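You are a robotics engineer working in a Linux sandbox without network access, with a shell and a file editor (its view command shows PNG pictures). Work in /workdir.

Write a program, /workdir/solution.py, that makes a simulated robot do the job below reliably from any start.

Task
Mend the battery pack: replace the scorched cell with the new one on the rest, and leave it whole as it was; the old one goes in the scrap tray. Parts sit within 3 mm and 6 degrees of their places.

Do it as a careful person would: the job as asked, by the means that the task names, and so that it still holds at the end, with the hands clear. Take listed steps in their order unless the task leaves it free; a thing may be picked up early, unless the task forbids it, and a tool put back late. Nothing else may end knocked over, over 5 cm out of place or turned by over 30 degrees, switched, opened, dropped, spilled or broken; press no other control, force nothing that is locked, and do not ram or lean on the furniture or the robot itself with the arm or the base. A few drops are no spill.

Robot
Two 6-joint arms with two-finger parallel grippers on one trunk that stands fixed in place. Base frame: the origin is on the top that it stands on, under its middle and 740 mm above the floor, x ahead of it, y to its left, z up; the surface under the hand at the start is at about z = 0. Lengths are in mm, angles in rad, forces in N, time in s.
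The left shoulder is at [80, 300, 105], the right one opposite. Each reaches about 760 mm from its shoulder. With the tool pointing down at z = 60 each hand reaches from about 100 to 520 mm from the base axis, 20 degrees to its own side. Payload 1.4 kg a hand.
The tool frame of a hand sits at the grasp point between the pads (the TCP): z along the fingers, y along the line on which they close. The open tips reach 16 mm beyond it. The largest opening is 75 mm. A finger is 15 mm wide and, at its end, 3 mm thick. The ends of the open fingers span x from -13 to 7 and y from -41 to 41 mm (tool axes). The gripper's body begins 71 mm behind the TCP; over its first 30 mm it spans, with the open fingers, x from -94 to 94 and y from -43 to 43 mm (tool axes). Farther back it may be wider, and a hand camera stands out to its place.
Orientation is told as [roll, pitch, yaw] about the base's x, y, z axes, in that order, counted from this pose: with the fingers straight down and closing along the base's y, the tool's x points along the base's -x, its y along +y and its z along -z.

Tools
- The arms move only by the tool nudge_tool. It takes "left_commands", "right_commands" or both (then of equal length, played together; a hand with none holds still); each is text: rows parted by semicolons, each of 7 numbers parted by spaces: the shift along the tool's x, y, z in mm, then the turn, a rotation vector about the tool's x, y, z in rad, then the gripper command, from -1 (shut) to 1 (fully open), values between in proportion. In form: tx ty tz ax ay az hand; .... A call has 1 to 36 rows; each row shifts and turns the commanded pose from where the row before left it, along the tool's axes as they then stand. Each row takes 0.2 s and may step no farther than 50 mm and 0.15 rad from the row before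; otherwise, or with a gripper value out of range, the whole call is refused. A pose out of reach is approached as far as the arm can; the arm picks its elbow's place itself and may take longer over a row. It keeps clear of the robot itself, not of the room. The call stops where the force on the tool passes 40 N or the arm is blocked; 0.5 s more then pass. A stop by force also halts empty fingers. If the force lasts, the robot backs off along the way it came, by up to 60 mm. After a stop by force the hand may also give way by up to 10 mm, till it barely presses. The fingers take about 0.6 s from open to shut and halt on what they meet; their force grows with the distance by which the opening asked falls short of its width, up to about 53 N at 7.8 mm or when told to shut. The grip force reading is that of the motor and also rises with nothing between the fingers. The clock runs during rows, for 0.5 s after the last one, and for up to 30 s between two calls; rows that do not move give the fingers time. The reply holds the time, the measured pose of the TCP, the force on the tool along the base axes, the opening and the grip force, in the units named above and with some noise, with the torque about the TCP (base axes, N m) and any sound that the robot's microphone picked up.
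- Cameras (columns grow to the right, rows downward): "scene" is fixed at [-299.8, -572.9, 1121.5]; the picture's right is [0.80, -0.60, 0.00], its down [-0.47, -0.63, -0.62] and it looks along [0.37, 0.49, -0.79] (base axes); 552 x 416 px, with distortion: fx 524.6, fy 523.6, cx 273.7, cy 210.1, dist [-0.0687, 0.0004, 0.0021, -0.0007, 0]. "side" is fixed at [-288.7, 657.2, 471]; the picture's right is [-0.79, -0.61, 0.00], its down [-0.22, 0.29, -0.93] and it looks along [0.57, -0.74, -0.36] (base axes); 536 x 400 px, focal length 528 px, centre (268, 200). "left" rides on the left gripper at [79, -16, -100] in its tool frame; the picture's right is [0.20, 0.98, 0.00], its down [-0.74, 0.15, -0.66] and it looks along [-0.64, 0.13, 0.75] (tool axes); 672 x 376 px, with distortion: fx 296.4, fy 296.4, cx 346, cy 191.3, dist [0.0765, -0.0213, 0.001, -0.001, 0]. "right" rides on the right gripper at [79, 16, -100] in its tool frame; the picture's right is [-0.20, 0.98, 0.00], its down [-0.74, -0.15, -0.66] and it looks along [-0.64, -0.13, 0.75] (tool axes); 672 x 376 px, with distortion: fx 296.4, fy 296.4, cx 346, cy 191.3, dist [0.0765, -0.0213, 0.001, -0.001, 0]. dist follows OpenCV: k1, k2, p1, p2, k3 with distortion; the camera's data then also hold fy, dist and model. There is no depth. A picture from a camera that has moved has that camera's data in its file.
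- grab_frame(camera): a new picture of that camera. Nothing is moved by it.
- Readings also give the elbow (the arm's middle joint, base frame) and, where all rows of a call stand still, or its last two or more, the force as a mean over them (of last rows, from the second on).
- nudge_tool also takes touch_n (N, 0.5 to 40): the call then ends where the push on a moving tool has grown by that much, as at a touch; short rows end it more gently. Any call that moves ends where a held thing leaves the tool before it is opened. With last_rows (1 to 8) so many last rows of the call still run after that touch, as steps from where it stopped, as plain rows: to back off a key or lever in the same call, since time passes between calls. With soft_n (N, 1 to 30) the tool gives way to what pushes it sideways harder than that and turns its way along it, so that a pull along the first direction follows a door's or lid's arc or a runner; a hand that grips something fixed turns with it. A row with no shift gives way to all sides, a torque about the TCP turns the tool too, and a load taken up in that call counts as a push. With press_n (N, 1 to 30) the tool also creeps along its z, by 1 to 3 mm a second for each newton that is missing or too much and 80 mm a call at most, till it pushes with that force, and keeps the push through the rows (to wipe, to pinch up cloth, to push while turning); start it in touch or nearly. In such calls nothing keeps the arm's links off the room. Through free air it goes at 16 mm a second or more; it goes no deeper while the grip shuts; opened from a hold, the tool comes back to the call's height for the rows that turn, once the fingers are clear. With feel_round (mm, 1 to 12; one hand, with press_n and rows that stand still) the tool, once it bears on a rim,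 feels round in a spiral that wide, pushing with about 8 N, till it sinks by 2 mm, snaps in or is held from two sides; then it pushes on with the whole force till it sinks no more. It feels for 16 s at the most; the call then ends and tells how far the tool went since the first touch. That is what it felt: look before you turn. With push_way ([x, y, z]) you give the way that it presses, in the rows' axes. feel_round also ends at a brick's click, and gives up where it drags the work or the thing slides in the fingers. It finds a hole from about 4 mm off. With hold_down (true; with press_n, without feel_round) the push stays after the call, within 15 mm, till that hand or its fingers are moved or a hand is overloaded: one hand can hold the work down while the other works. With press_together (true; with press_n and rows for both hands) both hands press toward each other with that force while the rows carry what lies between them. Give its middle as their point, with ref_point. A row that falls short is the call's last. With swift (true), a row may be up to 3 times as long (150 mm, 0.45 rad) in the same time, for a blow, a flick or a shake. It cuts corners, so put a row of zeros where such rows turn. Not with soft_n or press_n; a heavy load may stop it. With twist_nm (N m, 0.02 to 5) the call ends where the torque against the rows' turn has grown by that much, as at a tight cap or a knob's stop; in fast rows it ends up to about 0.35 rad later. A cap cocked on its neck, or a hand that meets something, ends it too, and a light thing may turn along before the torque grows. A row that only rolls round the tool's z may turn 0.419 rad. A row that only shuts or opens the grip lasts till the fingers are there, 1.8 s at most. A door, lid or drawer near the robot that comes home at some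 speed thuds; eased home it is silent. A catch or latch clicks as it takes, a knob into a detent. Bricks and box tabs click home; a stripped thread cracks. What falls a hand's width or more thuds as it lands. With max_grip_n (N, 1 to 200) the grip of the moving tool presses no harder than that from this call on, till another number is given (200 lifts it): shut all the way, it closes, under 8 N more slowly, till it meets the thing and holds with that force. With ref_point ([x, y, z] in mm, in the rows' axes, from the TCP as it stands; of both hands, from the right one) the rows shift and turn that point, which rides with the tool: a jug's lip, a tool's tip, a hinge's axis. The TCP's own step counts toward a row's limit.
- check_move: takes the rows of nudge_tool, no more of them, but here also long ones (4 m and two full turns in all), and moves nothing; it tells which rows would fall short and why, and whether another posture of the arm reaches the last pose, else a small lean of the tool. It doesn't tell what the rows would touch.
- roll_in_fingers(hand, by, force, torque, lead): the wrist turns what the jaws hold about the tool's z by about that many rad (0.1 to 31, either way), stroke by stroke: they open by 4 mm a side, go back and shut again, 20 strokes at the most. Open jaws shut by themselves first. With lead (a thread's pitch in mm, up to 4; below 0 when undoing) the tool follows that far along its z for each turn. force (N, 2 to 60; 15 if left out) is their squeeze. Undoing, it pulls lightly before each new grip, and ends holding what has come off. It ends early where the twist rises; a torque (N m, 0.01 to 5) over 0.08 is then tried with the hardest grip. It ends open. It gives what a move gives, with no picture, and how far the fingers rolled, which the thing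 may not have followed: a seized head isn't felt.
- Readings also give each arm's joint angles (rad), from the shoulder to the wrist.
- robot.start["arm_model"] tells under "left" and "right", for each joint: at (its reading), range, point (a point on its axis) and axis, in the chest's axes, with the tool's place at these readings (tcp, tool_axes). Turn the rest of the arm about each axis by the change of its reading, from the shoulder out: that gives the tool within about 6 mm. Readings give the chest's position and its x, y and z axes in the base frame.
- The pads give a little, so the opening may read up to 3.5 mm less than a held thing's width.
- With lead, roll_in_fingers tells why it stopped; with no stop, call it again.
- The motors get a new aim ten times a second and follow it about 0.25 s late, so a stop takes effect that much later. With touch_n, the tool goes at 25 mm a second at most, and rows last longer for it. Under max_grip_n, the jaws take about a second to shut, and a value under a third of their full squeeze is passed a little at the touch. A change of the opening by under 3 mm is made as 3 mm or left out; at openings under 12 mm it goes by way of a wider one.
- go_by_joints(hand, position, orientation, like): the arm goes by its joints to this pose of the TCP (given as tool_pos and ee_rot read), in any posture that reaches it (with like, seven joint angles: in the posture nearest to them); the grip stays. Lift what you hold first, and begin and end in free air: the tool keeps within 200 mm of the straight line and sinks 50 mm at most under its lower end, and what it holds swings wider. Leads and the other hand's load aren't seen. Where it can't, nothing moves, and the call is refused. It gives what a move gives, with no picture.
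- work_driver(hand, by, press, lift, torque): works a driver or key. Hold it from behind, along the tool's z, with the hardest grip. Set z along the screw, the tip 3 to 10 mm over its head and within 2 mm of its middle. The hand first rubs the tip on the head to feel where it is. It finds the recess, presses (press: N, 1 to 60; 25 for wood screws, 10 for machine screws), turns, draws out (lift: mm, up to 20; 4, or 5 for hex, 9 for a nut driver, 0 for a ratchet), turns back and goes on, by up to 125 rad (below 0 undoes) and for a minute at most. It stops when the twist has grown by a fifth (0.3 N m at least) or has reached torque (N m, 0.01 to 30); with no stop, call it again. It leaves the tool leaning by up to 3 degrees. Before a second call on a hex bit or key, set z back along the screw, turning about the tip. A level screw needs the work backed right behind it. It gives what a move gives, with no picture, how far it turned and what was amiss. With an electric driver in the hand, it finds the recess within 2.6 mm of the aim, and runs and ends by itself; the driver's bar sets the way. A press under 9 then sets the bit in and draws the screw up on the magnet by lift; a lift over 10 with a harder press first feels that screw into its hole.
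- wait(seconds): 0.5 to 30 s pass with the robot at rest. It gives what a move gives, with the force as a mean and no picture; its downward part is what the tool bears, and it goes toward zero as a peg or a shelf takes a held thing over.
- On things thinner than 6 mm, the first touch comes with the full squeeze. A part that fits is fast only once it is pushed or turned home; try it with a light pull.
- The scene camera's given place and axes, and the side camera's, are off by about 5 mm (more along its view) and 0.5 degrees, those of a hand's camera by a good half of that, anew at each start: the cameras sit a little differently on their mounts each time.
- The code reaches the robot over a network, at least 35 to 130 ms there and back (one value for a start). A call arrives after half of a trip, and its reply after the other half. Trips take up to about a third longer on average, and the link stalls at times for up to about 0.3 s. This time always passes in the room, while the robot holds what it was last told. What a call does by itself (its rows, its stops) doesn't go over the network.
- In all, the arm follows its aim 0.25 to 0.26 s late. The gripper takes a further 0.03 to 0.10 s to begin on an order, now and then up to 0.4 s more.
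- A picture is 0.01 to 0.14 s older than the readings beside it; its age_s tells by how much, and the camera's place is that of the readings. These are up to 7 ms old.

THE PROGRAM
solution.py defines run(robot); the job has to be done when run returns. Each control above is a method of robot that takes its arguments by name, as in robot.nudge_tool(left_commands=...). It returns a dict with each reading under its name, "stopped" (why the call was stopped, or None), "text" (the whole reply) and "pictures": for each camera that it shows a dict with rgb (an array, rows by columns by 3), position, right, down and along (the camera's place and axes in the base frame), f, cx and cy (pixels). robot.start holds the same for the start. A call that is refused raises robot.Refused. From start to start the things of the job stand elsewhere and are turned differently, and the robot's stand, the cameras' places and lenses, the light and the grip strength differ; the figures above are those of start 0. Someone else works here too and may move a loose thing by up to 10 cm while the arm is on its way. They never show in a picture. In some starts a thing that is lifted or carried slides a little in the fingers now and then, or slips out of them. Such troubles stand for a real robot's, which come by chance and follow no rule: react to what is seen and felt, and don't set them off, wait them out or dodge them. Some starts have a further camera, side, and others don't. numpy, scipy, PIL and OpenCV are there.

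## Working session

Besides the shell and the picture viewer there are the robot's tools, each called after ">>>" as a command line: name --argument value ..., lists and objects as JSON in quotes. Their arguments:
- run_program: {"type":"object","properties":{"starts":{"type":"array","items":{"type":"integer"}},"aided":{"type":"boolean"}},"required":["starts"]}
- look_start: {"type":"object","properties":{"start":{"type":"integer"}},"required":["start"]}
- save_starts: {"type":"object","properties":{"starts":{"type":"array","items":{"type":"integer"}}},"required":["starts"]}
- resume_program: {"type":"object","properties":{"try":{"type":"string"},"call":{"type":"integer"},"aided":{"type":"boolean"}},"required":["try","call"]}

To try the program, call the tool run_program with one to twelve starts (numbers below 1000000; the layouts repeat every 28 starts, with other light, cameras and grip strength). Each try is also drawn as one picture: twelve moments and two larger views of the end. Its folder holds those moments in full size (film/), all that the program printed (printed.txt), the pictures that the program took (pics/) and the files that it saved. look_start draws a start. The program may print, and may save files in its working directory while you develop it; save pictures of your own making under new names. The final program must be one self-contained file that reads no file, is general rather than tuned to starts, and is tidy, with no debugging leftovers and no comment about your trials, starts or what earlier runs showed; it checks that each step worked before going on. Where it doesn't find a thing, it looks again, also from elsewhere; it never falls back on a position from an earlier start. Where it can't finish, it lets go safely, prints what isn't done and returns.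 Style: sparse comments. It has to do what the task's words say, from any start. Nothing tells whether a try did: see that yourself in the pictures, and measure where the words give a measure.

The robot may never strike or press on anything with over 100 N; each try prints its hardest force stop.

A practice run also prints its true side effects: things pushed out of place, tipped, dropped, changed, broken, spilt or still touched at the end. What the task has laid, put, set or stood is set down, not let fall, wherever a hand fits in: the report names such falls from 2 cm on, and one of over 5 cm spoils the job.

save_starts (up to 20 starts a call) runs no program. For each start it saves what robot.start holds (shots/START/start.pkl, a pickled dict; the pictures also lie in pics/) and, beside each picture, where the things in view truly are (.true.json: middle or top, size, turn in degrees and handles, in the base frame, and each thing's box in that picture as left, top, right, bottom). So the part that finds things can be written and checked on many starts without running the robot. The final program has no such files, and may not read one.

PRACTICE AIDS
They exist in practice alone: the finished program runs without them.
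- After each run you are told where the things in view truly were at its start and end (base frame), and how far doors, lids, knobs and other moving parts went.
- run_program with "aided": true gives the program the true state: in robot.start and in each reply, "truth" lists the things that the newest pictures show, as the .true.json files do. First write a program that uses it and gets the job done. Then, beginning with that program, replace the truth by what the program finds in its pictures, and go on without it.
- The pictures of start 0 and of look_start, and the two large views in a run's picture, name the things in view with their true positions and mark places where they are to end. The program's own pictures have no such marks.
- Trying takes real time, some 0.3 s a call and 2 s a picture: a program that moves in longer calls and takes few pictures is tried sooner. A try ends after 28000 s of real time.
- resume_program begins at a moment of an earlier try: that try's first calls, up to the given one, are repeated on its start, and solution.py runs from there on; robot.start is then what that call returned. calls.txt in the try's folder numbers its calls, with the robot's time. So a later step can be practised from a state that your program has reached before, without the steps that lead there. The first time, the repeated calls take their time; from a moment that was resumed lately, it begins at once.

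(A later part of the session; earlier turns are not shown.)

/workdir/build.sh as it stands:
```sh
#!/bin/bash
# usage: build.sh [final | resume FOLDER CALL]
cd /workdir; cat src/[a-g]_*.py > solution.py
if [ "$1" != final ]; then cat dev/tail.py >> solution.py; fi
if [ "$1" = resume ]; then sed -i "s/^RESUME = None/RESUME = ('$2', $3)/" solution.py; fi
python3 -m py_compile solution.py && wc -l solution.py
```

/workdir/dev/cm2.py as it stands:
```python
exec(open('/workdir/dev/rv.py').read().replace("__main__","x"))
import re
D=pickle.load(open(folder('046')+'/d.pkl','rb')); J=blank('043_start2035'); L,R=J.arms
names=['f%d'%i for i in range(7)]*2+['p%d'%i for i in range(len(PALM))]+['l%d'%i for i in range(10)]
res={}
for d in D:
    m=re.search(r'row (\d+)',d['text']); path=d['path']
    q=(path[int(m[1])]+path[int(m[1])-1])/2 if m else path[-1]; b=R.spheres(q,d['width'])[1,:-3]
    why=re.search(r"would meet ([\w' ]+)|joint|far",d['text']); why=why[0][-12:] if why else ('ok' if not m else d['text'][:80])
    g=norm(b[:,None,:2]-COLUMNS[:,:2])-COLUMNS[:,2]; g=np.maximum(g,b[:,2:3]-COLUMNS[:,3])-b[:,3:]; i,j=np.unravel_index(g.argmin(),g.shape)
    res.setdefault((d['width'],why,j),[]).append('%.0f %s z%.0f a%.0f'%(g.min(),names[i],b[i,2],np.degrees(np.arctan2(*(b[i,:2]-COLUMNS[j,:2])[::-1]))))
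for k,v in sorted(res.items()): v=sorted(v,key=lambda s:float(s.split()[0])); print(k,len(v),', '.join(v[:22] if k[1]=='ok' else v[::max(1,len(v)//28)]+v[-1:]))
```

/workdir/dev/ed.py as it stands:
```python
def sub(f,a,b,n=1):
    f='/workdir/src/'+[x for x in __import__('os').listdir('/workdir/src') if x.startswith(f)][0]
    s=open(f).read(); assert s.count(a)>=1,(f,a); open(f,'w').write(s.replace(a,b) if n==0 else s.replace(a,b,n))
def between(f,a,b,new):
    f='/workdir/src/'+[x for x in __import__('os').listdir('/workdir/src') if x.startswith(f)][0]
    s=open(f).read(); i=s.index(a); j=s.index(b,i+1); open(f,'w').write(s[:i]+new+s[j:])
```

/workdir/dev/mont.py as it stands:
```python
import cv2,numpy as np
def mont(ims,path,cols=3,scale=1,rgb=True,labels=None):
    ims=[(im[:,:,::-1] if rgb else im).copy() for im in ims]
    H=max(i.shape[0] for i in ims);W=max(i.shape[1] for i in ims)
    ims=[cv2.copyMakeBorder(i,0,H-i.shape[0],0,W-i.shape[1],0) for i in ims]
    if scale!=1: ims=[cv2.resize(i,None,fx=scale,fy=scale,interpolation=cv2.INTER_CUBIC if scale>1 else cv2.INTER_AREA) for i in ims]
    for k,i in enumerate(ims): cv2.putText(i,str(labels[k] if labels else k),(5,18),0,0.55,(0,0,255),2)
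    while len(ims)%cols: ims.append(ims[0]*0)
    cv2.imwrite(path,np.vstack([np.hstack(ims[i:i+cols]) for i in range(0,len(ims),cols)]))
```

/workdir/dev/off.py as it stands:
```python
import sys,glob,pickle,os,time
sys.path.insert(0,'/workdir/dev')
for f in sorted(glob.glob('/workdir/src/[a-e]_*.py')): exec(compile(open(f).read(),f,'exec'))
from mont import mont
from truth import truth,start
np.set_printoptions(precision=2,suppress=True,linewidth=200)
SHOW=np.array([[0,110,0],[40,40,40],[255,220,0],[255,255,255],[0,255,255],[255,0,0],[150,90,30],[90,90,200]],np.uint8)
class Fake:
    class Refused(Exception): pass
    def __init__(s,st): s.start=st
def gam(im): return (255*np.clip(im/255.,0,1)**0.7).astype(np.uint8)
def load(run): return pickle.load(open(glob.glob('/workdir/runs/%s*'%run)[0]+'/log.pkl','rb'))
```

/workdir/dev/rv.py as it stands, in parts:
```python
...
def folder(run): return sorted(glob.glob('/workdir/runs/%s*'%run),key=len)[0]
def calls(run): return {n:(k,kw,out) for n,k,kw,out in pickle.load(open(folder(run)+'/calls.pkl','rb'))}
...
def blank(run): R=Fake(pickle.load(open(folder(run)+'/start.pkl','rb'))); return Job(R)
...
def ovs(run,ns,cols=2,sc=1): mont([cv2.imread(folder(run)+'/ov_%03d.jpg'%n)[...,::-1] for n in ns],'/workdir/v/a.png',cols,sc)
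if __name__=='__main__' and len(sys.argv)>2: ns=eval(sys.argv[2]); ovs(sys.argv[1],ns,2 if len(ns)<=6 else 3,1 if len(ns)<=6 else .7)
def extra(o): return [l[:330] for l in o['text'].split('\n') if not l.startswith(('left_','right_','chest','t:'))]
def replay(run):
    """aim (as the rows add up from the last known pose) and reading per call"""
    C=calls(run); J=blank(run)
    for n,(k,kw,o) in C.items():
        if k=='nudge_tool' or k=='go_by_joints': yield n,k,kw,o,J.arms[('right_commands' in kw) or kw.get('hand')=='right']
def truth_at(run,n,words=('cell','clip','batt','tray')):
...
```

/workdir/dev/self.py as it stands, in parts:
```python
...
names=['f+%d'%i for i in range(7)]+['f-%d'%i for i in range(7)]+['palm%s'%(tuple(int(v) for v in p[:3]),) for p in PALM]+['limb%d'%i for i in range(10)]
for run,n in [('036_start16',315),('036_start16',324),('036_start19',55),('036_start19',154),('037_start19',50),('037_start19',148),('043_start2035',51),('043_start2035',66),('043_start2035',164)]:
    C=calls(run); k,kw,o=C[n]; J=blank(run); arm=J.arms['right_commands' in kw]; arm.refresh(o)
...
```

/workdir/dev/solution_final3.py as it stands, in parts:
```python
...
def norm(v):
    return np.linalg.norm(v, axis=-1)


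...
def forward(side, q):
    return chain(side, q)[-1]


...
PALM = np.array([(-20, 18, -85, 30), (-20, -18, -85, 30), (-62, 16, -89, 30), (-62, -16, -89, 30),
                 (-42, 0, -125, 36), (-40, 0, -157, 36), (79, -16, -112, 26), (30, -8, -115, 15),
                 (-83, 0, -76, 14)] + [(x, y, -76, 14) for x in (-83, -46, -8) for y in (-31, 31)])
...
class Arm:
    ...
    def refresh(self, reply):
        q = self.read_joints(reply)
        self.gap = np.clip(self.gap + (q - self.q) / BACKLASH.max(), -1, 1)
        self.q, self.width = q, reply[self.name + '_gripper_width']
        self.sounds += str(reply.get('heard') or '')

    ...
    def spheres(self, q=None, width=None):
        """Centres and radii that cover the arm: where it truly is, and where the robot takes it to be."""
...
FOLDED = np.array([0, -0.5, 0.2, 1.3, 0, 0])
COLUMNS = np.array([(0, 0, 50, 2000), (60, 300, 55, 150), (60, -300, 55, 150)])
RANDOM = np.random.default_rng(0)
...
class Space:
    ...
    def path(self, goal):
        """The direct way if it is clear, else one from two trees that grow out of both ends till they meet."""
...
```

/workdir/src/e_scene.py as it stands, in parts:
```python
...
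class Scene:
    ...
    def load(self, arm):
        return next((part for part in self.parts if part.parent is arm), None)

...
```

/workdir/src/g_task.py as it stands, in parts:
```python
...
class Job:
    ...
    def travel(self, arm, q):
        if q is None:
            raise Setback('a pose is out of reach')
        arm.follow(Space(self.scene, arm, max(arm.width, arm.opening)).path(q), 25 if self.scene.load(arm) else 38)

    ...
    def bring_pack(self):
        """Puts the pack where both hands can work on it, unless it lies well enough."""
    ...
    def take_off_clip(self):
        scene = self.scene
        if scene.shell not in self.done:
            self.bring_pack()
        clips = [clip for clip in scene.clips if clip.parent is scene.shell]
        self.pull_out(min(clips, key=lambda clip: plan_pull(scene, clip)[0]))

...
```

```bash
cd /workdir && cat src/e_scene.py
```

```text
# ---------------------------------------------------------------- keeping track of things

ON_TABLE = np.array([60, 60, 0.2, 1e-3, 1e-3, 0.5])
LAID = np.array([3, 3, 0.3, 2e-3, 2e-3, 0.05])
ASKEW = np.array([60, 60, 10, 0.15, 0.15, 0.5])
SEATED = np.array([0.2, 0.2, 0.2, 2e-3, 1e-3, 1e-3])
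IN_HAND = np.array([0.6, 0.4, 0.6, 0.008, 0.014, 0.008])
SLID = np.array([3, 1, 6, 0.03, 0.12, 0.05])
ROLLING = np.array([1, 1, 20, 60, 60, 1])
SWELLING = 0.4
FINGER_EDGES = np.array([[(7, 2.45, 11), (7.1, 6.15, -11.3)], [(7.05, 5.8, -11.3), (6.8, 20.2, -45)],
                         [(-35.3, 0, -25), (-13.9, 0, 5)]])
GAINS = np.diag([0, 0.9, 1.5, 1.2, 1.5, 1.5, 1.5, 0]) - 0.5
GAINS[HIDDEN], GAINS[:, TABLE], GAINS[TABLE], GAINS[:, HIDDEN] = 0.3, -1, 0, 0
GAINS[DARK, WHITE], GAINS[RED, BROWN] = 0, 0.6
CELL_SIZE, MAP_CORNER = 5, np.array([-150, -750])
MAP = np.moveaxis(np.mgrid[:220, :300, :1], 0, -1)[:, :, 0] * CELL_SIZE + [*MAP_CORNER, 0]


def on_map(layer, points):
    index = np.clip(np.round((points[..., :2] - MAP_CORNER) / CELL_SIZE).astype(int), 0, np.array(layer.shape) - 1)
    return layer[index[..., 0], index[..., 1]]


def distance_to(region):
    return ndimage.distance_transform_edt(~region) * CELL_SIZE if region.any() else np.full(region.shape, 1e3)


def paint(canvas, points, colour):
    """Fills the outline of points, given in the camera's axes, in a picture of half the size."""
    if (points[:, 2] > 10).any():
        cv2.fillConvexPoly(canvas, cv2.convexHull(np.int32(project(points) * 4)), int(colour), shift=3)


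class Scene:
    """One Kalman filter over the poses of all parts and the calibrations of both arms."""

    def __init__(self, arms):
        self.arms = arms
        rests = [turn(X, a * np.pi / 2) for a in (0, 1, 2)] + [turn(Y, np.pi / 2)]
        self.shell = Part('pack', SHELL, (YELLOW, WHITE, TEAL), depth=1.5, handle=LID_SEAT, weight=2.5)
        self.plug = Part('connector', PLUG)
        self.contents = Part('cells not yet told apart', CONTENTS)
        self.lid = Part('lid', LID, (WHITE, DARK), depth=1.5)
        self.clips = [Part('clip', CLIP, (YELLOW,), rests, depth=7) for _ in range(2)]
        self.cells = [Part('cell', cell_solids(TEAL)) for _ in range(3)]
        self.old = Part('scorched cell', cell_solids(BROWN, HIDDEN), (BROWN,), play=ROLLING, weight=0.45)
        self.new = Part('new cell', cell_solids(TEAL), (TEAL,), play=ROLLING, weight=0.45)
        self.tray = Part('scrap tray', TRAY, (RED,), blur=3)
        self.parts = [self.shell, self.plug, self.contents, self.tray, *self.cells, self.old, self.new, self.lid,
                      *self.clips]
        size = 0
        for thing in arms + self.parts:
            thing.slot = slice(size, size + (30 if thing in arms else 6))
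            size = thing.slot.stop
        self.zero = np.zeros(size)
        self.P = np.diag(np.r_[CALIBRATION_SPREAD, CALIBRATION_SPREAD, self.zero[60:]] ** 2)
        self.postures = {arm: arm.q for arm in arms}
        for part, seat in zip([self.lid] + self.clips, [LID_SEAT] + CLIP_SEATS):
            part.parent, part.local, part.seat = self.shell, seat, seat
            self.P[part.slot, part.slot] = np.diag((SEATED * (3 if part in self.clips else 1)) ** 2)
        self.bare, self.ever_bare, self.bulky = (np.zeros(MAP.shape[:2], bool) for _ in range(3))
        self.from_tall = distance_to(self.bulky)
        self.plug_votes, self.tight, self.target, self.failed = 0, False, None, []

    def pose(self, thing, x=None):
        x = self.zero if x is None else x
        if isinstance(thing, Part):
            return self.pose(thing.parent, x) @ thing.local @ twist(x[thing.slot])
        return np.eye(4) if thing is None else thing.pose(change=x[thing.slot])

    def camera(self, view, x=None):
        arm, change = view.arm, (self.zero if x is None else x)[view.arm.slot]
        return arm.pose(view.q, view.gap, change) @ arm.mount @ twist((arm.calibration + change)[MOUNT])

    def known(self):
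        return [part for part in self.parts if part.local is not None
                and not (isinstance(part.parent, Part) and part.parent.local is None)]

    def load(self, arm):
        return next((part for part in self.parts if part.parent is arm), None)

    def root(self, part):
        return part.parent if isinstance(part.parent, Part) else part

    def carrier(self, part):
        return self.root(part).parent

    def shake(self, part, size):
        """Allows for the part having slid on the table by about `size` mm."""
        self.P = self.loosened(part, size * np.array([1, 1, 0, 0, 0, 0.01]), np.eye(4))

    def family(self, root):
        return [root] + [part for part in self.parts if part.parent is root]

    @contextlib.contextmanager
    def supposing(self, part, parent, local):
        before, part.parent, part.local = (part.parent, part.local), parent, local
        yield
        part.parent, part.local = before

    def loosened(self, part, spread, axes):
        """The covariance with the part's pose less sure by `spread`, given in those axes."""
        turned = np.kron(np.eye(2), self.pose(part)[:3, :3].T @ axes[:3, :3]) * spread
        P = self.P.copy()
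        P[part.slot, part.slot] += turned @ turned.T
        return P

    def put(self, part, parent, local, spread):
        """Starts the part afresh at a pose in its parent, with a spread in the parent's axes."""
        part.parent, part.local, part.seen = parent, local, None
        self.P[part.slot] = self.P[:, part.slot] = 0
        self.P = self.loosened(part, spread, self.pose(parent))

    def drop(self, part):
        part.dropped = True
        self.put(part, None, part.flat(self.pose(part)), ASKEW)

    def commit(self, x, P):
        for arm in self.arms:
            arm.calibration = arm.calibration + x[arm.slot]
        for part in self.known():
            part.local = part.local @ twist(x[part.slot])
        self.P = (P + P.T) / 2

    def age(self, arm, q):
        """Lets the posture-bound joint errors fade with the way that the arm has gone."""
        kept = 0.97 * np.exp(-norm(q - self.postures[arm]) / 0.6)
        self.postures[arm] = q
        rows = np.arange(len(self.zero))[arm.slot][DRIFT]
        arm.calibration[DRIFT] *= kept
        self.P[rows] *= kept
        self.P[:, rows] *= kept
        self.P[rows, rows] += (1 - kept ** 2) * CALIBRATION_SPREAD[DRIFT] ** 2

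    def edges(self, view, parts, x):
        """Points on the parts' edges that should show as a change of colour: owner, place, normal, colours."""
        to_camera = inverse(self.camera(view, x))
        solids = [(part, solid, T, inverse(T)) for part in self.known() for T in [to_camera @ self.pose(part, x)]
                  for solid in part.solids]
        colours = np.array([TABLE] + [solid.colour for _, solid, _, _ in solids])
        rows = []
        for i, (part, solid, T, back) in enumerate(solids):
            if part in parts:
                points, ways = solid.edges(back[:3, 3])
                rows.append(np.c_[apply(T, points), ways @ T[:3, :3].T, np.full(len(points), i + 1)])
        rows = np.vstack(rows)
        rows = rows[(rows[:, 2] > 15) & (view.colour_at(project(rows[:, :3])) != HIDDEN)
                    & (apply(inverse(to_camera), rows[:, :3])[:, 2] > 4)]
        normals = (project(rows[:, :3] + 0.1 * rows[:, 3:6]) - project(rows[:, :3]))[:, ::-1] * [1, -1]
        rows = np.c_[rows, normals / (norm(normals)[:, None] + 1e-12)]

        def beside(distance):
            ways = rays(project(rows[:, :3]) + np.reshape([-distance, distance], (2, 1, 1)) * rows[:, 7:])
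            ways = ways.reshape(-1, 3).T
            depths = [solid.depths(back[:3, 3], back[:3, :3] @ ways) for _, solid, _, back in solids]
            return np.argmin([np.full(ways.shape[1], 1e9)] + depths, 0).reshape(2, -1).T

        met = beside(0.15)
        keep = (met == rows[:, 6:7]).any(1) & (colours[met[:, 0]] != colours[met[:, 1]])
        rows, sides = rows[keep], colours[met[keep]]
        keep = ((colours[beside(2.0)] == sides) & (sides != HIDDEN)).all(1)
        owners = np.array([solids[int(i) - 1][0] for i in rows[keep, 6]], object)
        return owners, rows[keep, :3], rows[keep, 7:], sides[keep]

    def sensitivity(self, view, owners, points, normals, x):
        """How each edge point moves along its normal, in pixels, with the filter's state."""
        camera = self.camera(view, x)
        slope = np.c_[normals, -np.sum(normals * points[:, :2], 1) / points[:, 2]] * FOCUS / points[:, 2:]
        places = np.c_[apply(camera, points), np.ones(len(points))]
        levers = ((slope @ camera[:3, :3].T)[:, :, None] * places[:, None]).reshape(-1, 12)

        def motions(pose, slot):
            back = inverse(pose(x))
            return np.array([(pose(x + step) @ back - np.eye(4))[:3].ravel() / 1e-6
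                             for step in np.eye(len(x))[slot] * 1e-6]).T

        J = np.zeros((len(points), len(x)))
        J[:, view.arm.slot] = -levers @ motions(lambda y: self.camera(view, y), view.arm.slot)
        for thing in self.arms + self.parts:
            moved = [part for part in self.parts if thing in (part, part.parent, self.carrier(part))] + [thing]
            rows = np.array([owner in moved for owner in owners])
            if rows.any():
                J[rows, thing.slot] += levers[rows] @ motions(lambda y: self.pose(thing, y), thing.slot)
        return J

    def fit(self, view, edges, P, x=None, widest=14.0):
        """Fits the state to the picture's edges. Gives state, information and each part's share of found edges."""
        x = self.zero if x is None else x
        for remaining in range(5, -1, -1):
            owners, points, normals, sides = edges(x)
            if len(owners) < 10:
                return x, 0 * P, {}
            J = self.sensitivity(view, owners, points, normals, x)
            blur = np.array([getattr(owner, 'blur', 1.0) for owner in owners])
            spread = np.minimum(1.3 * np.sqrt(abs(np.sum(J @ P * J, 1))), widest)
            places, scores = view.crossings(project(points), normals, sides, int(2.5 * (spread + blur).max()))
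            # The border between two colours may show a little to one side, alike all along.
            pairs = np.sort(sides) @ [8, 1]
            signs = (pairs[:, None] == np.unique(pairs)) * np.sign(np.diff(sides))
            step, moved = self.zero, 0 * blur
            for narrowing in np.geomspace(1, 0.25, 7):
                scale = np.maximum(spread * narrowing, 0.7 * blur)[:, None]
                shares = scores * np.exp(-0.5 * ((places - moved[:, None]) / scale) ** 2)
                shares /= (shares.sum(1, keepdims=True) + 0.1) * (2 * scale) ** 2
                weights, pulls = shares.sum(1), np.sum(shares * places, 1)
                shared = signs / (weights @ abs(signs) + SWELLING ** -2)
                K = J.T - (J.T * weights) @ signs @ shared.T
                H = K * weights @ J
                step = np.linalg.solve(np.eye(len(x)) + P @ H, P @ (K @ pulls + H @ x)) - x
                moved = J @ step + shared @ ((pulls - weights * (J @ step)) @ signs)
            x = x + step
            if remaining == 0 or (spread.max() < 2.8 and abs(moved / blur).max() < 1.5):
                break
            widest = max(2.5, min(spread.max(), widest) / 2.5)
        found = ((abs(places - moved[:, None]) < 1.3 * blur[:, None]) & (scores > 0.2)).any(1)
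        faint = np.isin(pairs - 8 * TABLE, (DARK, TEAL)) & view.in_shadow(project(points)) | (pairs == 8 * DARK + BROWN)
        quality = {}
        for owner in {None, *owners}:
            rows = ((owners == owner) | (owner is None)) & (found | ~faint)
            if rows.sum() >= 10:
                expected, met = (normals[r].T @ normals[r] + 1.5 * np.eye(2) for r in (rows, rows & found))
                quality[owner] = np.linalg.eigvals(np.linalg.solve(expected, met)).real.min()
        return x, H, quality

    def accept(self, view, fitted, P):
        x, H, quality = fitted
        P = np.linalg.solve(np.eye(len(x)) + P @ H, P)
        # The linear model is off in proportion to the angles that are still unknown.
        self.commit(x, P + np.diag(P.diagonal()) * 2 * P.diagonal()[view.arm.slot][OFFSETS].max())
        for part in self.parts:
            if quality.get(part, 0) > 0.45:
                part.seen = view
                if part.parent is self.shell:
                    self.shell.seen = view

    def finger_edges(self, view, x):
        to_camera = inverse(self.camera(view, x)) @ view.arm.pose(view.q, view.gap, x[view.arm.slot])
        lines = FINGER_EDGES[:3 if view.width > 20 else 2] + [0, view.width / 2, 0]
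        lines = apply(to_camera, np.vstack([lines, lines[:, ::-1] * [1, -1, 1]]))
        points = np.linspace(lines[:, 0], lines[:, 1], 12)[1:-1].reshape(-1, 3)
        normals = np.tile(np.diff(project(lines), axis=1)[:, 0, ::-1] * [1, -1], (10, 1))
        normals /= norm(normals)[:, None]
        behind = view.colour_at(project(points) + 14 * normals)
        keep = (behind == TABLE) | (behind == WHITE)
        return np.full(keep.sum(), view.arm), points[keep], normals[keep], np.c_[0 * behind + DARK, behind][keep]

    def prepare(self, view):
        """Checks the camera's mount against the empty fingers, then blanks out both arms."""
        arm = view.arm
        if not self.load(arm):
            fitted = self.fit(view, lambda x: self.finger_edges(view, x), self.P)
            if fitted[2].get(None, 0) > 0.6:
                self.accept(view, fitted, self.P)
        balls = arm.other.spheres()[0]
        balls[:, :3] = apply(inverse(self.camera(view)), balls[:, :3])
        tips = [inverse(arm.mount @ twist(change))[:3, 3] for change in (arm.calibration[MOUNT], np.zeros(6))]
        view.hide(balls, project(tips[0]) - project(tips[1]))

    def guesses(self, view, root):
        """Poses on the table at which the thing covers a blob of its colours well, the best first."""
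        camera = self.camera(view)
        to_camera, colours = inverse(camera), view.colours[::2, ::2].copy()
        colours[(colours == TABLE) & ndimage.binary_dilation((colours != TABLE) & (colours != HIDDEN))] = HIDDEN
        shapes = [(part, solid.colour, solid.hull if part is root else apply(part.local, solid.hull))
                  for part in self.family(root) for solid in part.solids]
        for part in set(self.known()) - set(self.family(root)):
            for solid in part.solids:
                if solid.colour in root.marks:
                    paint(colours, apply(to_camera @ self.pose(part), solid.hull), HIDDEN)
        radius = norm(root.hull).max()

        def score(T, share=False):
            canvas = np.zeros_like(colours)
            for _, colour, hull in shapes:
                paint(canvas, apply(to_camera @ T, hull), colour)
            gains = GAINS[canvas[canvas > 0], colours[canvas > 0]]
            return gains.sum() / (len(gains) + 10 if share else 1)

        def climb(best, T):
            for size in (16, 16, 8, 8, 4, 2):
                for step in (shift(size), shift(y=size), turn(Z, 0.7 * size / radius)):
                    for move in (step, inverse(step)):
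                        upright = shift(*T[:3, 3]) @ turn(Z, heading(T))
                        moved = upright @ move @ inverse(upright) @ T
                        best, T = max((best, T), (score(moved), moved), key=lambda option: option[0])
            return best, T

        blobs = []
        for colour in root.marks:
            _, _, stats, centres = cv2.connectedComponentsWithStats(np.uint8(colours == colour))
            for area, centre in zip(stats[1:, 4], centres[1:]):
                way = camera[:3, :3] @ rays(2 * centre)
                area *= (2 * (camera[2, 3] - 15) / way[2] / FOCUS) ** 2
                if way[2] < -0.25 and 120 < area < 6 * radius ** 2:
                    blobs.append((area * GAINS[colour, colour], colour, way))
        turns = np.arange(-np.pi, np.pi, min(0.4, 12 / radius))
        if root.local is not None and radius > 50:
            turns = heading(root.local) + turns[abs(turns) < np.pi / 2]
        found, rests = [], [root.resting(rest) for rest in root.rests]
        rests += [raised(rest, height) for rest in rests for height in (12, 24) if root.dropped]
        for rest, (_, colour, way) in itertools.product(rests, sorted(blobs, key=lambda b: -b[0])[:5]):
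            options = []
            for part in {part for part, shade, _ in shapes if shade == colour}:
                anchor = np.vstack([hull for p, shade, hull in shapes if p is part and shade == colour]).mean(0)
                for angle in turns:
                    T = turn(Z, angle) @ rest
                    point = apply(T, anchor)
                    T = shift(*(camera[:3, 3] + way * (point[2] - camera[2, 3]) / way[2] - point)) @ T
                    options.append((score(T), T))
            found += [climb(*option) for option in sorted(options, key=lambda option: -option[0])[:2]]
        found = [T for _, T in sorted(found, key=lambda option: -option[0])[:4] if score(T, True) > 0.15]
        # A clip looks the same end for end, so it is taken to have turned the shorter way.
        return [T @ turn(Z, np.pi * (root in self.clips and np.sum(root.local[:3, :2] * T[:3, :2]) < 0)) for T in found]

    def track(self, view, root, insist):
        """Follows a thing and what sits in it; if it has moved and is wanted, finds it anew."""
        def edges(x):
            return self.edges(view, self.family(root), x)

        def attempt(P, x=None):
            fitted = self.fit(view, edges, P, x)
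            if fitted[2].get(None, 0) > 0.55:
                self.accept(view, fitted, P)
                return True

        def starts():
            lying = ASKEW if root.dropped else ON_TABLE * root.play
            if before is not None:
                yield before, SLID if root.parent else lying
            # Past a held part, one stretch of the pack looks much like another.
            if root.parent is None and not (root is self.shell and self.load(view.arm)):
                root.local = before
                yield from ((T, lying) for T in self.guesses(view, root))

        before, sure = root.local, self.P.copy()
        if before is not None and attempt(sure) or not insist:
            return
        for start, spread in starts():
            self.put(root, root.parent, start, spread)
            x, H, quality = fitted = self.fit(view, edges, self.P, widest=9)
            if quality.get(None, 0) > 0.62:
                if before is not None:
                    change = x.copy()
                    change[root.slot] = offset(before, start @ twist(x[root.slot]))
                    x = np.linalg.solve(np.eye(len(x)) + sure @ H, sure @ H @ change)
                    root.local = before
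                    if change @ H @ (change - x) < 50 and attempt(sure, x):
                        return
                root.local = start
                return self.accept(view, fitted, self.P)
        root.local, self.P = before, sure

    def observe(self, view, wanted=()):
        """Takes in a picture that has just been taken."""
        self.age(view.arm, view.q)
        self.prepare(view)
        if self.load(view.arm):
            self.P = self.loosened(self.load(view.arm), IN_HAND / 4, view.arm.pose())
        for part in sorted(self.parts, key=lambda part: part.parent is not view.arm):
            if not isinstance(part.parent, Part) and (part in wanted or part.local is not None):
                self.track(view, part, part in wanted or part.parent is view.arm)
        if self.shell.seen is view and self.plug.local is None:
            self.seek_plug(view)

    def shares(self, view, xs, ys, z):
        """The share of each colour in a level patch, given in the pack's frame."""
        points = apply(inverse(self.camera(view)) @ self.pose(self.shell), list(itertools.product(xs, ys, [z])))
        return np.bincount(view.colour_at(project(points)), minlength=HIDDEN + 1) / len(points)

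    def seek_plug(self, view):
        """The connector is on that side of the pack which shows its contacts rather than bare table."""
        sides = self.shares(view, range(-15, 16), (23, 26), 9) - self.shares(view, range(-15, 16), (-23, -26), 9)
        self.plug_votes += 2 * sides[YELLOW] - sides[TABLE]
        if abs(self.plug_votes) > 2:
            self.put(self.plug, self.shell, turn(Z, np.pi * (self.plug_votes < 0)), SEATED)

    def chart(self, view):
        """Notes where the view shows bare table, and where something large."""
        camera = self.camera(view)
        points = apply(inverse(camera), MAP)
        steepness = camera[2, 3] / norm(points)
        colours = np.where((points[..., 2] > 30) & (steepness > 0.3), view.colour_at(project(points)), HIDDEN)
        patches, _ = ndimage.label(ndimage.binary_opening(colours == TABLE, np.ones((3, 3))))
        bare = (patches > 0) & (np.bincount(patches.ravel())[patches] > 300)
        taken = ndimage.binary_opening(~bare & (colours != HIDDEN), np.ones((2, 2)))
        self.bare = self.bare & ~(taken & (steepness > 0.65)) | bare
        self.ever_bare |= bare
        pale = taken & (colours != RED) & (colours != BROWN)
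        self.bulky |= (distance_to(distance_to(~pale) > 45) < 65) & pale
        tall = self.bulky & ~self.ever_bare & (self.distances(self.known()) > 40)
        self.from_tall = distance_to(tall) - distance_to(~tall)

    def distances(self, parts):
        """The map of distances to those of the parts that are not carried."""
        covered = np.zeros(MAP.shape[:2], np.uint8)
        for part in parts:
            if not self.carrier(part):
                corners = (apply(self.pose(part), part.hull)[:, :2] - MAP_CORNER) / CELL_SIZE
                cv2.fillConvexPoly(covered, cv2.convexHull(np.int32(np.round(corners[:, ::-1]))), 1)
        return distance_to(covered > 0)
```

```bash
cd /workdir && ls runs/044_start2063 runs/044_start2063/film; python3 dev/cm2.py 2>&1 | cut -c1-900
```

```text
runs/044_start2063:
calls.txt
film
film.png
pics
printed.txt
solution.py

runs/044_start2063/film:
00_0s.png
01_29s.png
02_57s.png
03_110s.png
04_145s.png
05_189s.png
06_243s.png
07_288s.png
08_349s.png
09_411s.png
10_517s.png
11_602s.png
(0, 'ok', np.int64(0)) 6 41 l1 z251 a-29, 41 l0 z192 a-119, 43 l0 z162 a-29, 46 l0 z182 a-42, 46 p6 z145 a-42, 49 p6 z106 a-71
(0, 'ok', np.int64(2)) 105 -7 p6 z137 a103, -6 p6 z144 a-7, -2 p6 z132 a-37, -2 p6 z117 a53, -2 p6 z130 a32, 1 p6 z122 a56, 1 p6 z147 a-26, 2 p6 z143 a40, 4 p6 z125 a23, 5 p6 z140 a88, 5 p6 z140 a107, 8 p6 z136 a-48, 8 p6 z147 a23, 9 p6 z135 a37, 14 p6 z142 a-4, 14 p6 z122 a7, 15 p6 z108 a-31, 16 p6 z140 a48, 18 p6 z142 a-16, 18 p6 z144 a6, 20 p6 z130 a61, 21 p6 z146 a2
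(0, "robot's body", np.int64(0)) 1 37 p6 z171 a-86, 37 p6 z171 a-86
(0, "robot's body", np.int64(2)) 8 -8 p6 z166 a3, -8 p6 z165 a16, -7 p6 z154 a-24, -6 p6 z167 a9, -4 p6 z152 a47, -3 p6 z149 a6, -2 p6 z124 a53, 1 p6 z128 a10, 1 p6 z128 a10
(63, 'ok', np.int64(0)) 14 42 p8 z103 a-44, 42 p8 z124 a-48, 45 p6 z96 a-75, 45 p6 z151 a-59, 46 p6 z149 a-53, 47 f5 z76 a-46, 47 p6 z141 a-59, 48 p8 z116 a-97, 48 p6 z102 a-48, 49 p6 z148 a-45, 49 p6 z111 a-60, 51 l0 z184 a-124, 52 p10 z117 a-46, 53 p6 z149 a-64
(63, 'ok', np.int64(2)) 197 -9 p6 z133 a80, -2 p6 z135 a-45, -2 p6 z135 a15, -2 p6 z125 a116, -1 p6 z139 a26, 0 p6 z124 a10, 2 p6 z134 a86, 6 p6 z112 a37, 6 p6 z131 a-3, 6 p6 z129 a-47, 6 p6 z115 a35, 7 p6 z108 a71, 8 p6 z111 a45, 8 p6 z145 a7, 10 p6 z141 a-19, 11 p6 z131 a104, 11 p6 z121 a-33, 12 p6 z120 a25, 14 p6 z133 a-32, 15 p6 z141 a-27, 15 p6 z134 a-2, 15 p6 z131 a6
(63, "robot's body", np.int64(2)) 19 -12 p6 z130 a85, -11 p6 z141 a5, -9 p6 z123 a50, -8 p6 z160 a17, -6 p6 z146 a-45, -5 p6 z139 a31, -5 p6 z147 a47, -4 p6 z144 a52, -4 p6 z159 a40, -2 p6 z155 a55, -2 p6 z163 a10, -2 p6 z128 a70, -1 p6 z156 a53, 1 p6 z127 a4, 3 p6 z124 a3, 6 p6 z149 a49, 42 f5 z72 a75, 47 p6 z200 a98, 48 f3 z66 a69, 48 f3 z66 a69
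```

View /workdir/start0/pics/000_scene.png

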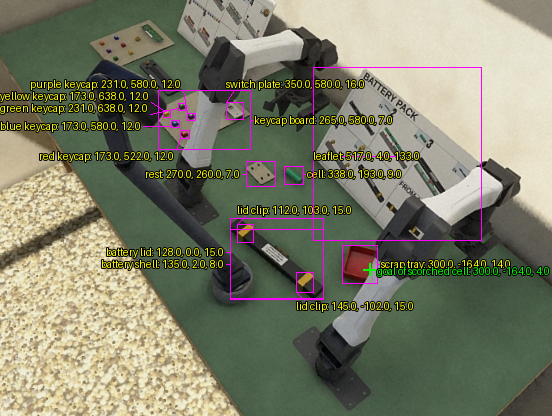

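```bash
cd /workdir && cat > dev/self2.py <<'E'
exec(open('/workdir/dev/rv.py').read().replace("__main__","x"))
import re
names=['f+%d'%i for i in range(7)]+['f-%d'%i for i in range(7)]+['p%d'%i for i in range(len(PALM))]+['l%d'%i for i in range(10)]
def plate(s,side):
    d=(abs(s[:,:3]-[60,300*side,0])-[36,100,20]).clip(0); g=norm(d)-s[:,3]; i=g.argmin(); return '%s %.0f %s'%(names[i],g[i],s[i,:3].round())
for run,n in [('036_start16',315),('036_start16',324),('036_start19',55),('036_start19',154),('037_start19',50),('037_start19',148),('043_start2035',51),('043_start2035',66),('043_start2035',164)]:
    C=calls(run); k,kw,o=C[n]; J=blank(run); arm=J.arms['right_commands' in kw]; arm.refresh(o)
    s=arm.spheres()[1][:-3]; beside=norm(s[:,None,:2]-COLUMNS[:,:2])-COLUMNS[:,2]; g=np.maximum(beside,s[:,2:3]-COLUMNS[:,3])-s[:,3:]
    print(run,n,arm.name,'w',arm.width,'col %.0f'%g.min(),'plate',plate(s,arm.side), re.search(r'out of reach.{0,200}',o['text'])[0] if 'out of reach' in o['text'] else '')
D=pickle.load(open(folder('046')+'/d.pkl','rb')); J=blank('043_start2035'); L,R=J.arms
rows=[]
for d in D:
    m=re.search(r'row (\d+)',d['text']); path=d['path']
    q=(path[int(m[1])]+path[int(m[1])-1])/2 if m else path[-1]; b=R.spheres(q,d['width'])[1,:-3]
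    g=norm(b[:,None,:2]-COLUMNS[:,:2])-COLUMNS[:,2]; g=np.maximum(g,b[:,2:3]-COLUMNS[:,3])-b[:,3:]
    p=plate(b,-1); rows.append((float(p.split()[1]),'STOP' if m else 'ok',d['width'],p,'col %.0f'%g.min()))
for r in sorted(rows)[:30]: print(r[1:])
E
python3 dev/self2.py
```

```text
036_start16 315 left w 62.6 col 31 plate f-1 26 [ 82. 172.  43.] out of reach, approached as far as the arm can: row 4 (row 4: the arm would meet the robot's body; short by 6.0 mm and 0.0 rad)
036_start16 324 left w 62.6 col 27 plate f+2 16 [ 92. 182.  45.] out of reach, approached as far as the arm can: row 5 (row 5: the arm would meet the robot's body; short by 4.0 mm and 0.0 rad)
036_start19 55 right w 62.9 col 31 plate f+0 41 [  92. -162.   49.] out of reach, approached as far as the arm can: row 6 (row 6: the arm would meet the robot's body; short by 5.0 mm and 0.0 rad)
036_start19 154 right w 0.0 col 11 plate p13 73 [ 111. -142.   84.] out of reach, approached as far as the arm can: row 4 (row 4: the arm would meet the robot's body; short by 15.0 mm and 0.052 rad)
037_start19 50 right w 62.9 col 30 plate f+0 41 [  91. -163.   51.] out of reach, approached as far as the arm can: row 5 (row 5: the arm would meet the robot's body; short by 6.0 mm and 0.0 rad)
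037_start19 148 right w 0.0 col 11 plate p13 72 [ 110. -143.   84.] out of reach, approached as far as the arm can: row 4 (row 4: the arm would meet the robot's body; short by 19.0 mm and 0.07 rad)
043_start2035 51 right w 62.7 col 31 plate f+0 41 [  90. -163.   50.] out of reach, approached as far as the arm can: row 5 (row 5: the arm would meet the robot's body; short by 6.0 mm and 0.0 rad)
043_start2035 66 right w 62.5 col 24 plate f-0 31 [  86. -175.   49.] out of reach, approached as far as the arm can: row 7 (row 7: the arm would meet the robot's body; short by 6.0 mm and 0.0 rad)
043_start2035 164 right w 0.0 col 12 plate p13 72 [ 110. -145.   84.] out of reach, approached as far as the arm can: row 4 (row 4: the arm would meet the robot's body; short by 19.0 mm and 0.07 rad)
('ok', 63, 'f-1 -0 [  98. -190.   19.]', 'col 43')
('ok', 0, 'f+1 3 [ 105. -190.   21.]', 'col -7')
('ok', 63, 'f-2 9 [ 106. -183.   34.]', 'col 46')
('ok', 0, 'f-1 11 [  91. -178.   21.]', 'col 5')
('STOP', 63, 'f-1 12 [  81. -181.   33.]', 'col 48')
('STOP', 63, 'f+0 13 [ 111. -188.   10.]', 'col 6')
('STOP', 63, 'f-2 14 [  68. -176.   36.]', 'col 42')
('ok', 63, 'p6 14 [  88. -180.   55.]', 'col 42')
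('ok', 0, 'f-1 15 [ 118. -186.   21.]', 'col 45')
('ok', 63, 'f-6 15 [ 122. -416.   35.]', 'col 54')
('ok', 63, 'f-1 16 [ 115. -180.   21.]', 'col -2')
('STOP', 0, 'p10 19 [ 104. -192.   51.]', 'col 37')
('ok', 63, 'f-2 19 [ 118. -181.   37.]', 'col 46')
('ok', 0, 'p10 20 [ 129. -391.   29.]', 'col 45')
('ok', 63, 'f-1 20 [  89. -169.   21.]', 'col 47')
('ok', 63, 'f+6 21 [ 129. -193.   42.]', 'col 54')
('ok', 63, 'f-2 21 [ 101. -168.   36.]', 'col 46')
('ok', 63, 'f-2 22 [   9. -171.   39.]', 'col 48')
('ok', 0, 'f+1 23 [ 130. -210.   21.]', 'col 5')
('ok', 0, 'f+2 23 [ 116. -172.   38.]', 'col -2')
('ok', 63, 'f+2 23 [  95. -168.   40.]', 'col 50')
('ok', 63, 'f-0 23 [ 124. -190.    8.]', 'col 52')
('ok', 0, 'f-2 26 [  93. -163.   38.]', 'col 49')
('ok', 63, 'f+2 26 [ 103. -165.   39.]', 'col 52')
('ok', 63, 'f-1 26 [ 129. -183.   21.]', 'col 11')
('ok', 63, 'f-2 26 [ 132. -193.   38.]', 'col 41')
('STOP', 63, 'f+0 27 [  86. -167.   28.]', 'col -1')
('ok', 0, 'f+2 27 [ 123. -173.   38.]', 'col 40')
('ok', 63, 'f-2 27 [ 114. -165.   36.]', 'col 53')
('ok', 0, 'f+2 28 [ 125. -173.   38.]', 'col 39')
```

View /workdir/runs/044_start2063/film/05_189s.png

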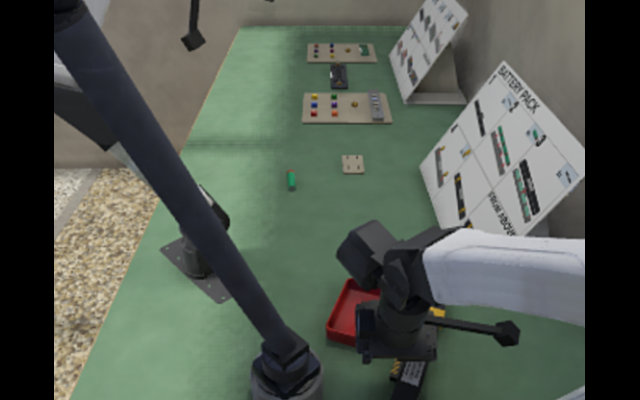

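```bash
cd /workdir && cat > dev/self3.py <<'E'
exec(open('/workdir/dev/rv.py').read().replace("__main__","x"))
import re
names=['f+%d'%i for i in range(7)]+['f-%d'%i for i in range(7)]+['p%d'%i for i in range(len(PALM))]+['l%d'%i for i in range(10)]
def gaps(b,j):
    g=norm(b[:,:2]-COLUMNS[j,:2])-COLUMNS[j,2]; return np.maximum(g,b[:,2]-COLUMNS[j,3])-b[:,3]
def desc(b,j):
    g=gaps(b,j); cam=g[20]; g[20:22]=999; o=np.argsort(g)[:2]
    return g.min(),'cam %.0f '%cam+' '.join('%s %.0f z%.0f a%.0f;'%(names[i],g[i],b[i,2],np.degrees(np.arctan2(*(b[i,:2]-COLUMNS[j,:2])[::-1]))) for i in o)
for run,n in [('036_start16',315),('036_start16',324),('036_start19',55),('037_start19',50),('043_start2035',51),('043_start2035',66)]:
    C=calls(run); k,kw,o=C[n]; J=blank(run); arm=J.arms['right_commands' in kw]; arm.refresh(o)
    print(run,n,arm.name,desc(arm.spheres()[1][:-3],1 if arm.side>0 else 2)[1],'q',arm.q.round(2),'tcp',forward(arm.side,arm.q)[:3,3].round(), 'z',forward(arm.side,arm.q)[:3,2].round(2),'x',forward(arm.side,arm.q)[:3,0].round(2))
D=pickle.load(open(folder('046')+'/d.pkl','rb')); J=blank('043_start2035'); L,R=J.arms
rows=[]
for d in D:
    m=re.search(r'row (\d+)',d['text']); path=d['path']
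    q=(path[int(m[1])]+path[int(m[1])-1])/2 if m else path[-1]; b=R.spheres(q,d['width'])[1,:-3]
    g,t=desc(b,2); rows.append((g,'STOP' if m else 'ok',d['width'],t,forward(-1,q)[:3,3].round()))
for r in sorted(rows,key=lambda r:r[0])[:45]: print(*r[1:])
E
python3 dev/self3.py; cat dev/cm.py
```

```text
036_start16 315 left cam 67 f-5 31 z95 a-67; f-3 39 z78 a-72; q [-0.79 -0.38  0.97  1.08 -0.72  1.68] tcp [105. 146.  35.] z [-0.52 -0.41 -0.75] x [ 0.56  0.5  -0.67]
036_start16 324 left cam 96 f+5 27 z73 a-60; f+6 36 z41 a-38; q [-0.42 -0.04  1.04  0.96 -0.64 -1.02] tcp [101. 141.  33.] z [-0.52 -0.42 -0.74] x [-0.55 -0.5   0.67]
036_start19 55 right cam 96 f+6 31 z95 a115; f+5 34 z112 a90; q [ 2.15 -0.39  0.97  1.09 -0.4  -1.45] tcp [  76. -132.   57.] z [ 0.37  0.14 -0.92] x [0.81 0.43 0.4 ]
037_start19 50 right cam 94 f+6 30 z96 a116; f+5 33 z114 a91; q [ 2.16 -0.4   0.97  1.1  -0.4  -1.43] tcp [  75. -134.   59.] z [ 0.38  0.15 -0.92] x [0.81 0.42 0.4 ]
043_start2035 51 right cam 95 f+6 31 z96 a117; f+5 33 z114 a91; q [ 2.16 -0.39  0.96  1.1  -0.4  -1.43] tcp [  75. -134.   58.] z [ 0.38  0.14 -0.92] x [0.82 0.42 0.4 ]
043_start2035 66 right cam 83 f-5 24 z114 a93; f-3 32 z97 a88; q [ 2.03 -0.46  0.94  1.16 -0.69  1.58] tcp [  65. -149.   52.] z [ 0.59  0.24 -0.77] x [-0.68 -0.37 -0.64]
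ok 63 cam 127 f-5 40 z77 a32; f-3 45 z59 a28; [ 210. -234.   15.]
ok 63 cam 114 f-5 40 z81 a35; f-3 45 z61 a36; [ 181. -192.   16.]
ok 0 cam 69 p1 40 z99 a56; p13 43 z85 a54; [ 124. -166.   15.]
ok 0 cam 106 p0 40 z91 a22; p12 42 z74 a12; [ 182. -203.   18.]
ok 63 cam 122 f+6 40 z95 a10; f+5 41 z83 a-14; [ 220. -325.   16.]
ok 0 cam 36 p13 41 z88 a64; p1 43 z93 a67; [ 152. -206.   17.]
ok 63 cam 120 f-5 41 z82 a11; f-3 46 z62 a11; [ 218. -259.   16.]
ok 0 cam 31 p13 41 z88 a44; p1 43 z93 a47; [ 176. -244.   17.]
ok 63 cam 109 f-5 41 z79 a-6; f-3 48 z60 a-9; [ 226. -323.   15.]
ok 63 cam 134 f-5 41 z80 a53; f-6 47 z81 a28; [ 156. -163.   16.]
ok 63 cam 128 f-6 41 z56 a17; f-5 43 z72 a40; [ 184. -172.   18.]
ok 63 cam 107 f-5 41 z81 a28; f-3 46 z61 a29; [ 190. -205.   16.]
ok 63 cam -9 f-3 42 z60 a19; f-2 42 z38 a21; [ 146. -226.   16.]
ok 0 cam 5 p14 42 z91 a33; f-3 42 z59 a43; [ 126. -214.   17.]
STOP 63 cam 102 f-5 42 z72 a75; f-3 45 z55 a80; [  54. -137.   19.]
ok 63 cam 77 f+5 42 z80 a40; f+3 46 z61 a38; [ 199. -219.   16.]
ok 63 cam 80 f+5 42 z60 a23; f+3 50 z46 a17; [ 234. -274.   17.]
ok 63 cam 2 f-3 42 z60 a28; f-2 43 z38 a30; [ 137. -211.   16.]
ok 0 cam 56 p14 42 z91 a23; p0 45 z98 a22; [ 161. -220.   17.]
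ok 0 cam 23 p13 43 z93 a-25; p1 43 z103 a-25; [ 179. -373.   16.]
ok 0 cam 74 p14 43 z92 a16; p0 43 z103 a14; [ 195. -255.   16.]
ok 63 cam 102 f-5 43 z83 a-19; f-3 49 z63 a-20; [ 219. -344.   16.]
ok 63 cam 41 f+3 43 z54 a46; f+5 45 z71 a50; [ 189. -237.   17.]
ok 63 cam 83 f-3 43 z51 a58; f-5 44 z67 a53; [  94. -155.   17.]
ok 0 cam 94 p0 43 z75 a44; p12 47 z52 a36; [ 120. -151.   17.]
ok 63 cam 64 f-5 43 z78 a26; p5 51 z169 a47; [ 204. -212.   15.]
ok 0 cam 97 p0 43 z102 a47; p14 45 z89 a50; [ 169. -198.   16.]
ok 0 cam 18 p13 44 z90 a28; p1 46 z97 a29; [ 184. -276.   17.]
ok 63 cam 85 f+5 44 z75 a45; f+3 49 z57 a41; [ 201. -208.   17.]
ok 0 cam 160 p10 44 z96 a3; p2 47 z108 a11; [ 212. -219.   16.]
ok 63 cam 111 f-5 44 z69 a-11; f-3 49 z52 a-5; [ 231. -287.   18.]
ok 63 cam 76 f+5 44 z80 a48; f+3 51 z61 a50; [ 172. -172.   15.]
ok 63 cam 85 f+5 44 z83 a47; f+3 49 z63 a47; [ 180. -186.   16.]
ok 63 cam 136 f-5 44 z81 a14; f-3 50 z61 a15; [ 223. -254.   16.]
ok 63 cam 101 f+5 44 z83 a40; f+3 49 z62 a40; [ 191. -197.   16.]
ok 63 cam 154 f-6 44 z58 a-43; p10 50 z59 a-53; [ 241. -385.   18.]
ok 0 cam 96 p3 44 z98 a15; p1 44 z99 a-4; [ 211. -336.   17.]
ok 0 cam 104 p3 44 z80 a3; p9 45 z61 a10; [ 214. -380.   17.]
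ok 63 cam 144 f-5 44 z83 a16; f-6 47 z95 a-8; [ 222. -266.   16.]
ok 63 cam 114 f-5 44 z79 a22; f-3 49 z60 a25; [ 201. -212.   17.]
ok 63 cam 148 f-6 44 z57 a-23; p10 54 z59 a-32; [ 255. -305.   18.]
ok 63 cam 101 f+5 44 z78 a7; f+3 50 z59 a10; [ 224. -259.   15.]
ok 63 cam 75 f-3 45 z56 a-27; f-5 45 z74 a-31; [ 205. -325.   17.]
ok 63 cam 66 f+5 45 z81 a-33; f+3 52 z62 a-31; [ 198. -397.   16.]
ok 63 cam 111 f+5 45 z82 a-20; f+3 49 z62 a-17; [ 221. -340.   16.]
exec(open('/workdir/dev/rv.py').read().replace("__main__","x"))
import re
D=pickle.load(open('/workdir/runs/031_start16/d.pkl','rb')); J=blank('029'); L,R=J.arms
print([d['text'][:500] for d in D if 'short' in d['text']][0])
NAMES=['f%d'%i for i in range(7)]*2+['p%d'%i for i in range(8)]+['w4','w3']+['fa']*5+['ua']*3
def gap(a,b):
    g=norm(a[:,None,:3]-b[:,:3])-a[:,None,3]-b[:,3]; i,j=np.unravel_index(g.argmin(),g.shape); return g.min(),NAMES[i],NAMES[j]
res={}
for d in D:
    m=re.search(r'row (\d+)',d['text']); path=np.linspace(d['start'],d['end'],31)
    q=path[int(m[1])]*.5+path[int(m[1])-1]*.5 if m else d['end']; b=R.spheres(q,0)
    why=re.search(r'would meet ([\w\' ]+)|joint|far',d['text']); why=why[0][-9:] if why else ('ok' if not m else d['text'][:80])
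    if d['tag']=='body':
        bb=b[:-3]; g=norm(bb[:,None,:2]-COLUMNS[:,:2])-COLUMNS[:,2]-bb[:,3:]; g=np.maximum(g,(bb[:,2]-bb[:,3])[:,None]-COLUMNS[:,3]); i,j=np.unravel_index(g.argmin(),g.shape)
        res.setdefault((d['tag'],why),[]).append('%.0f %s-%d z%.0f'%(g.min(),NAMES[i],j,bb[i,2]))
    else:
        g=gap(b,L.spheres(d['other'],0)); g2=gap(b,L.spheres(d['other_aim'],0))
        res.setdefault((d['tag'],why),[]).append('%.0f %s-%s'%g+('/%.0f'%g2[0] if d['tag'].endswith('28') else ''))
for k,v in res.items(): v=sorted(v,key=lambda s:float(s.split()[0])); print(k,len(v),', '.join(v[:10] if k[1]=='ok' else v[::max(1,len(v)//16)]))
```

```bash
cd /workdir && cp -r src dev/src_bak7 && python3 - <<'E'
exec(open('/workdir/dev/ed.py').read())
sub('f',"COLUMNS = np.array([(0, 0, 50, 2000), (60, 300, 55, 150), (60, -300, 55, 150)])",
"# The trunk, the shoulders and their feet: x, y, radius and height.\nCOLUMNS = np.array([(0, 0, 50, 2000), (60, 300, 55, 150), (60, -300, 55, 150), (60, 255, 50, 95), (60, -255, 50, 95)])")
sub('g',"""        if scene.shell not in self.done:
            self.bring_pack()""","""        if scene.shell not in self.done or self.misses > 1:
            self.bring_pack()""")
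E
./build.sh; (timeout 560 python3 dev/p2.py "[19,5,7]" > /tmp/d1.txt 2>&1 &) ; timeout 560 python3 dev/p2.py "[16,13,0]" > /tmp/d2.txt 2>&1; sleep 20; cat /tmp/d1.txt /tmp/d2.txt | cut -c1-900
```

```text
2076 solution.py
The pack is mended.
19 76s cpu, 197s moving pressl(-27,+9) @12 -35N cli:r(+8) 31N >215,-130|-79 pressr(+29,+0) @-63 -19N cli:l(-32) 27N >235,390|-79 lid:l(-0) >415,290|-101 pressl(-27,+9) @13 -35N sco:r(+8) 31N >172,12|-95 new:l(-24) lid:l(-0) cli:l(-0) cli:l(-24)
The pack is mended.
5 90s cpu, 243s moving pac:l(+8) >315,150|90 pressl(+27,-10) @-12 -35N cli:r(-8) 32N >275,-230|90 [path 1.3s 1.7] pressr(-29,+0) @63 -18N cli:l(+32) 26N >315,390|90 lid:l(+8) >395,250|90 pressr(-29,-0) @53 -19N sco:l(-24) 31N >218,37|-128 new:l(-0,+17) lid:l(+8) cli:l(+32) [path 1.9s 1.5] cli:l(-0) pac:l(+8) >377,233|-178
The pack is mended.
7 87s cpu, 253s moving pac:l(+16) >275,70|90 pressr(-10,+0) @25 -30N cli:l(+32) 24N >275,310|90 pressl(+29,-0) @-11 -35N cli:r(-8) 35N >255,-230|90 lid:l(+16) >375,230|90 pressl(+29,+0) @-13 -35N sco:r(+8) [path 0.6s 1.3] 35N >152,39|-103 new:l(-33,+15) lid:l(+16) cli:r(-0) [path 0.5s 1.3] [path 0.7s 1.1] cli:l(+0) pac:l(+16) >374,204|-173
The pack is mended.
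16 75s cpu, 263s moving pac:r(+8) >235,50|-135 pressr(+18,+6) @-24 -33N cli:l(-24) 34N >395,230|-112 pressl(-27,+9) @25 -35N cli:r(+16) 35N >255,-150|-135 lid:l(+0) >255,230|-135 pressr(+18,+6) @26 -35N sco:l(-24) 31N >415,-10|-112 sco:r(+8) >211,-339|111 new:l(-8) lid:l(+0) cli:l(+0) cli:r(+0) pac:r(+8) >424,-178|-113
The pack is mended.
13 91s cpu, 250s moving pac:l(+8) >255,110|90 pressl(+29,-0) @-11 -35N cli:r(-16) 35N >255,-210|90 [path 0.7s 1.2] pressr(-18,+7) @50 -25N cli:l(+32) 25N >255,350|90 lid:l(+8) >355,230|90 pressr(-18,+6) @43 -26N sco:l(-32) 27N >152,71|-117 new:l(-0) lid:l(+8) cli:r(-8) cli:l(+0) pac:l(+8) >372,209|-170
The pack is mended.
0 82s cpu, 270s moving pac:l(+8) >195,10|-113 pressr(+18,+6) @-37 -30N cli:l(-24) 28N >375,310|-90 pressl(-29,-0) @24 -35N cli:r(+16) 35N >255,-330|-113 lid:r(+8) >455,-350|-158 [path 1.2s 1.3] pressl(-27,+9) @-36 -35N sco:r(+16) 35N >300,-164|156 new:l(+8) lid:r(+8) [path 0.7s 1.0] cli:l(-16) cli:r(+0) pac:l(+8) >128,0|-81
```

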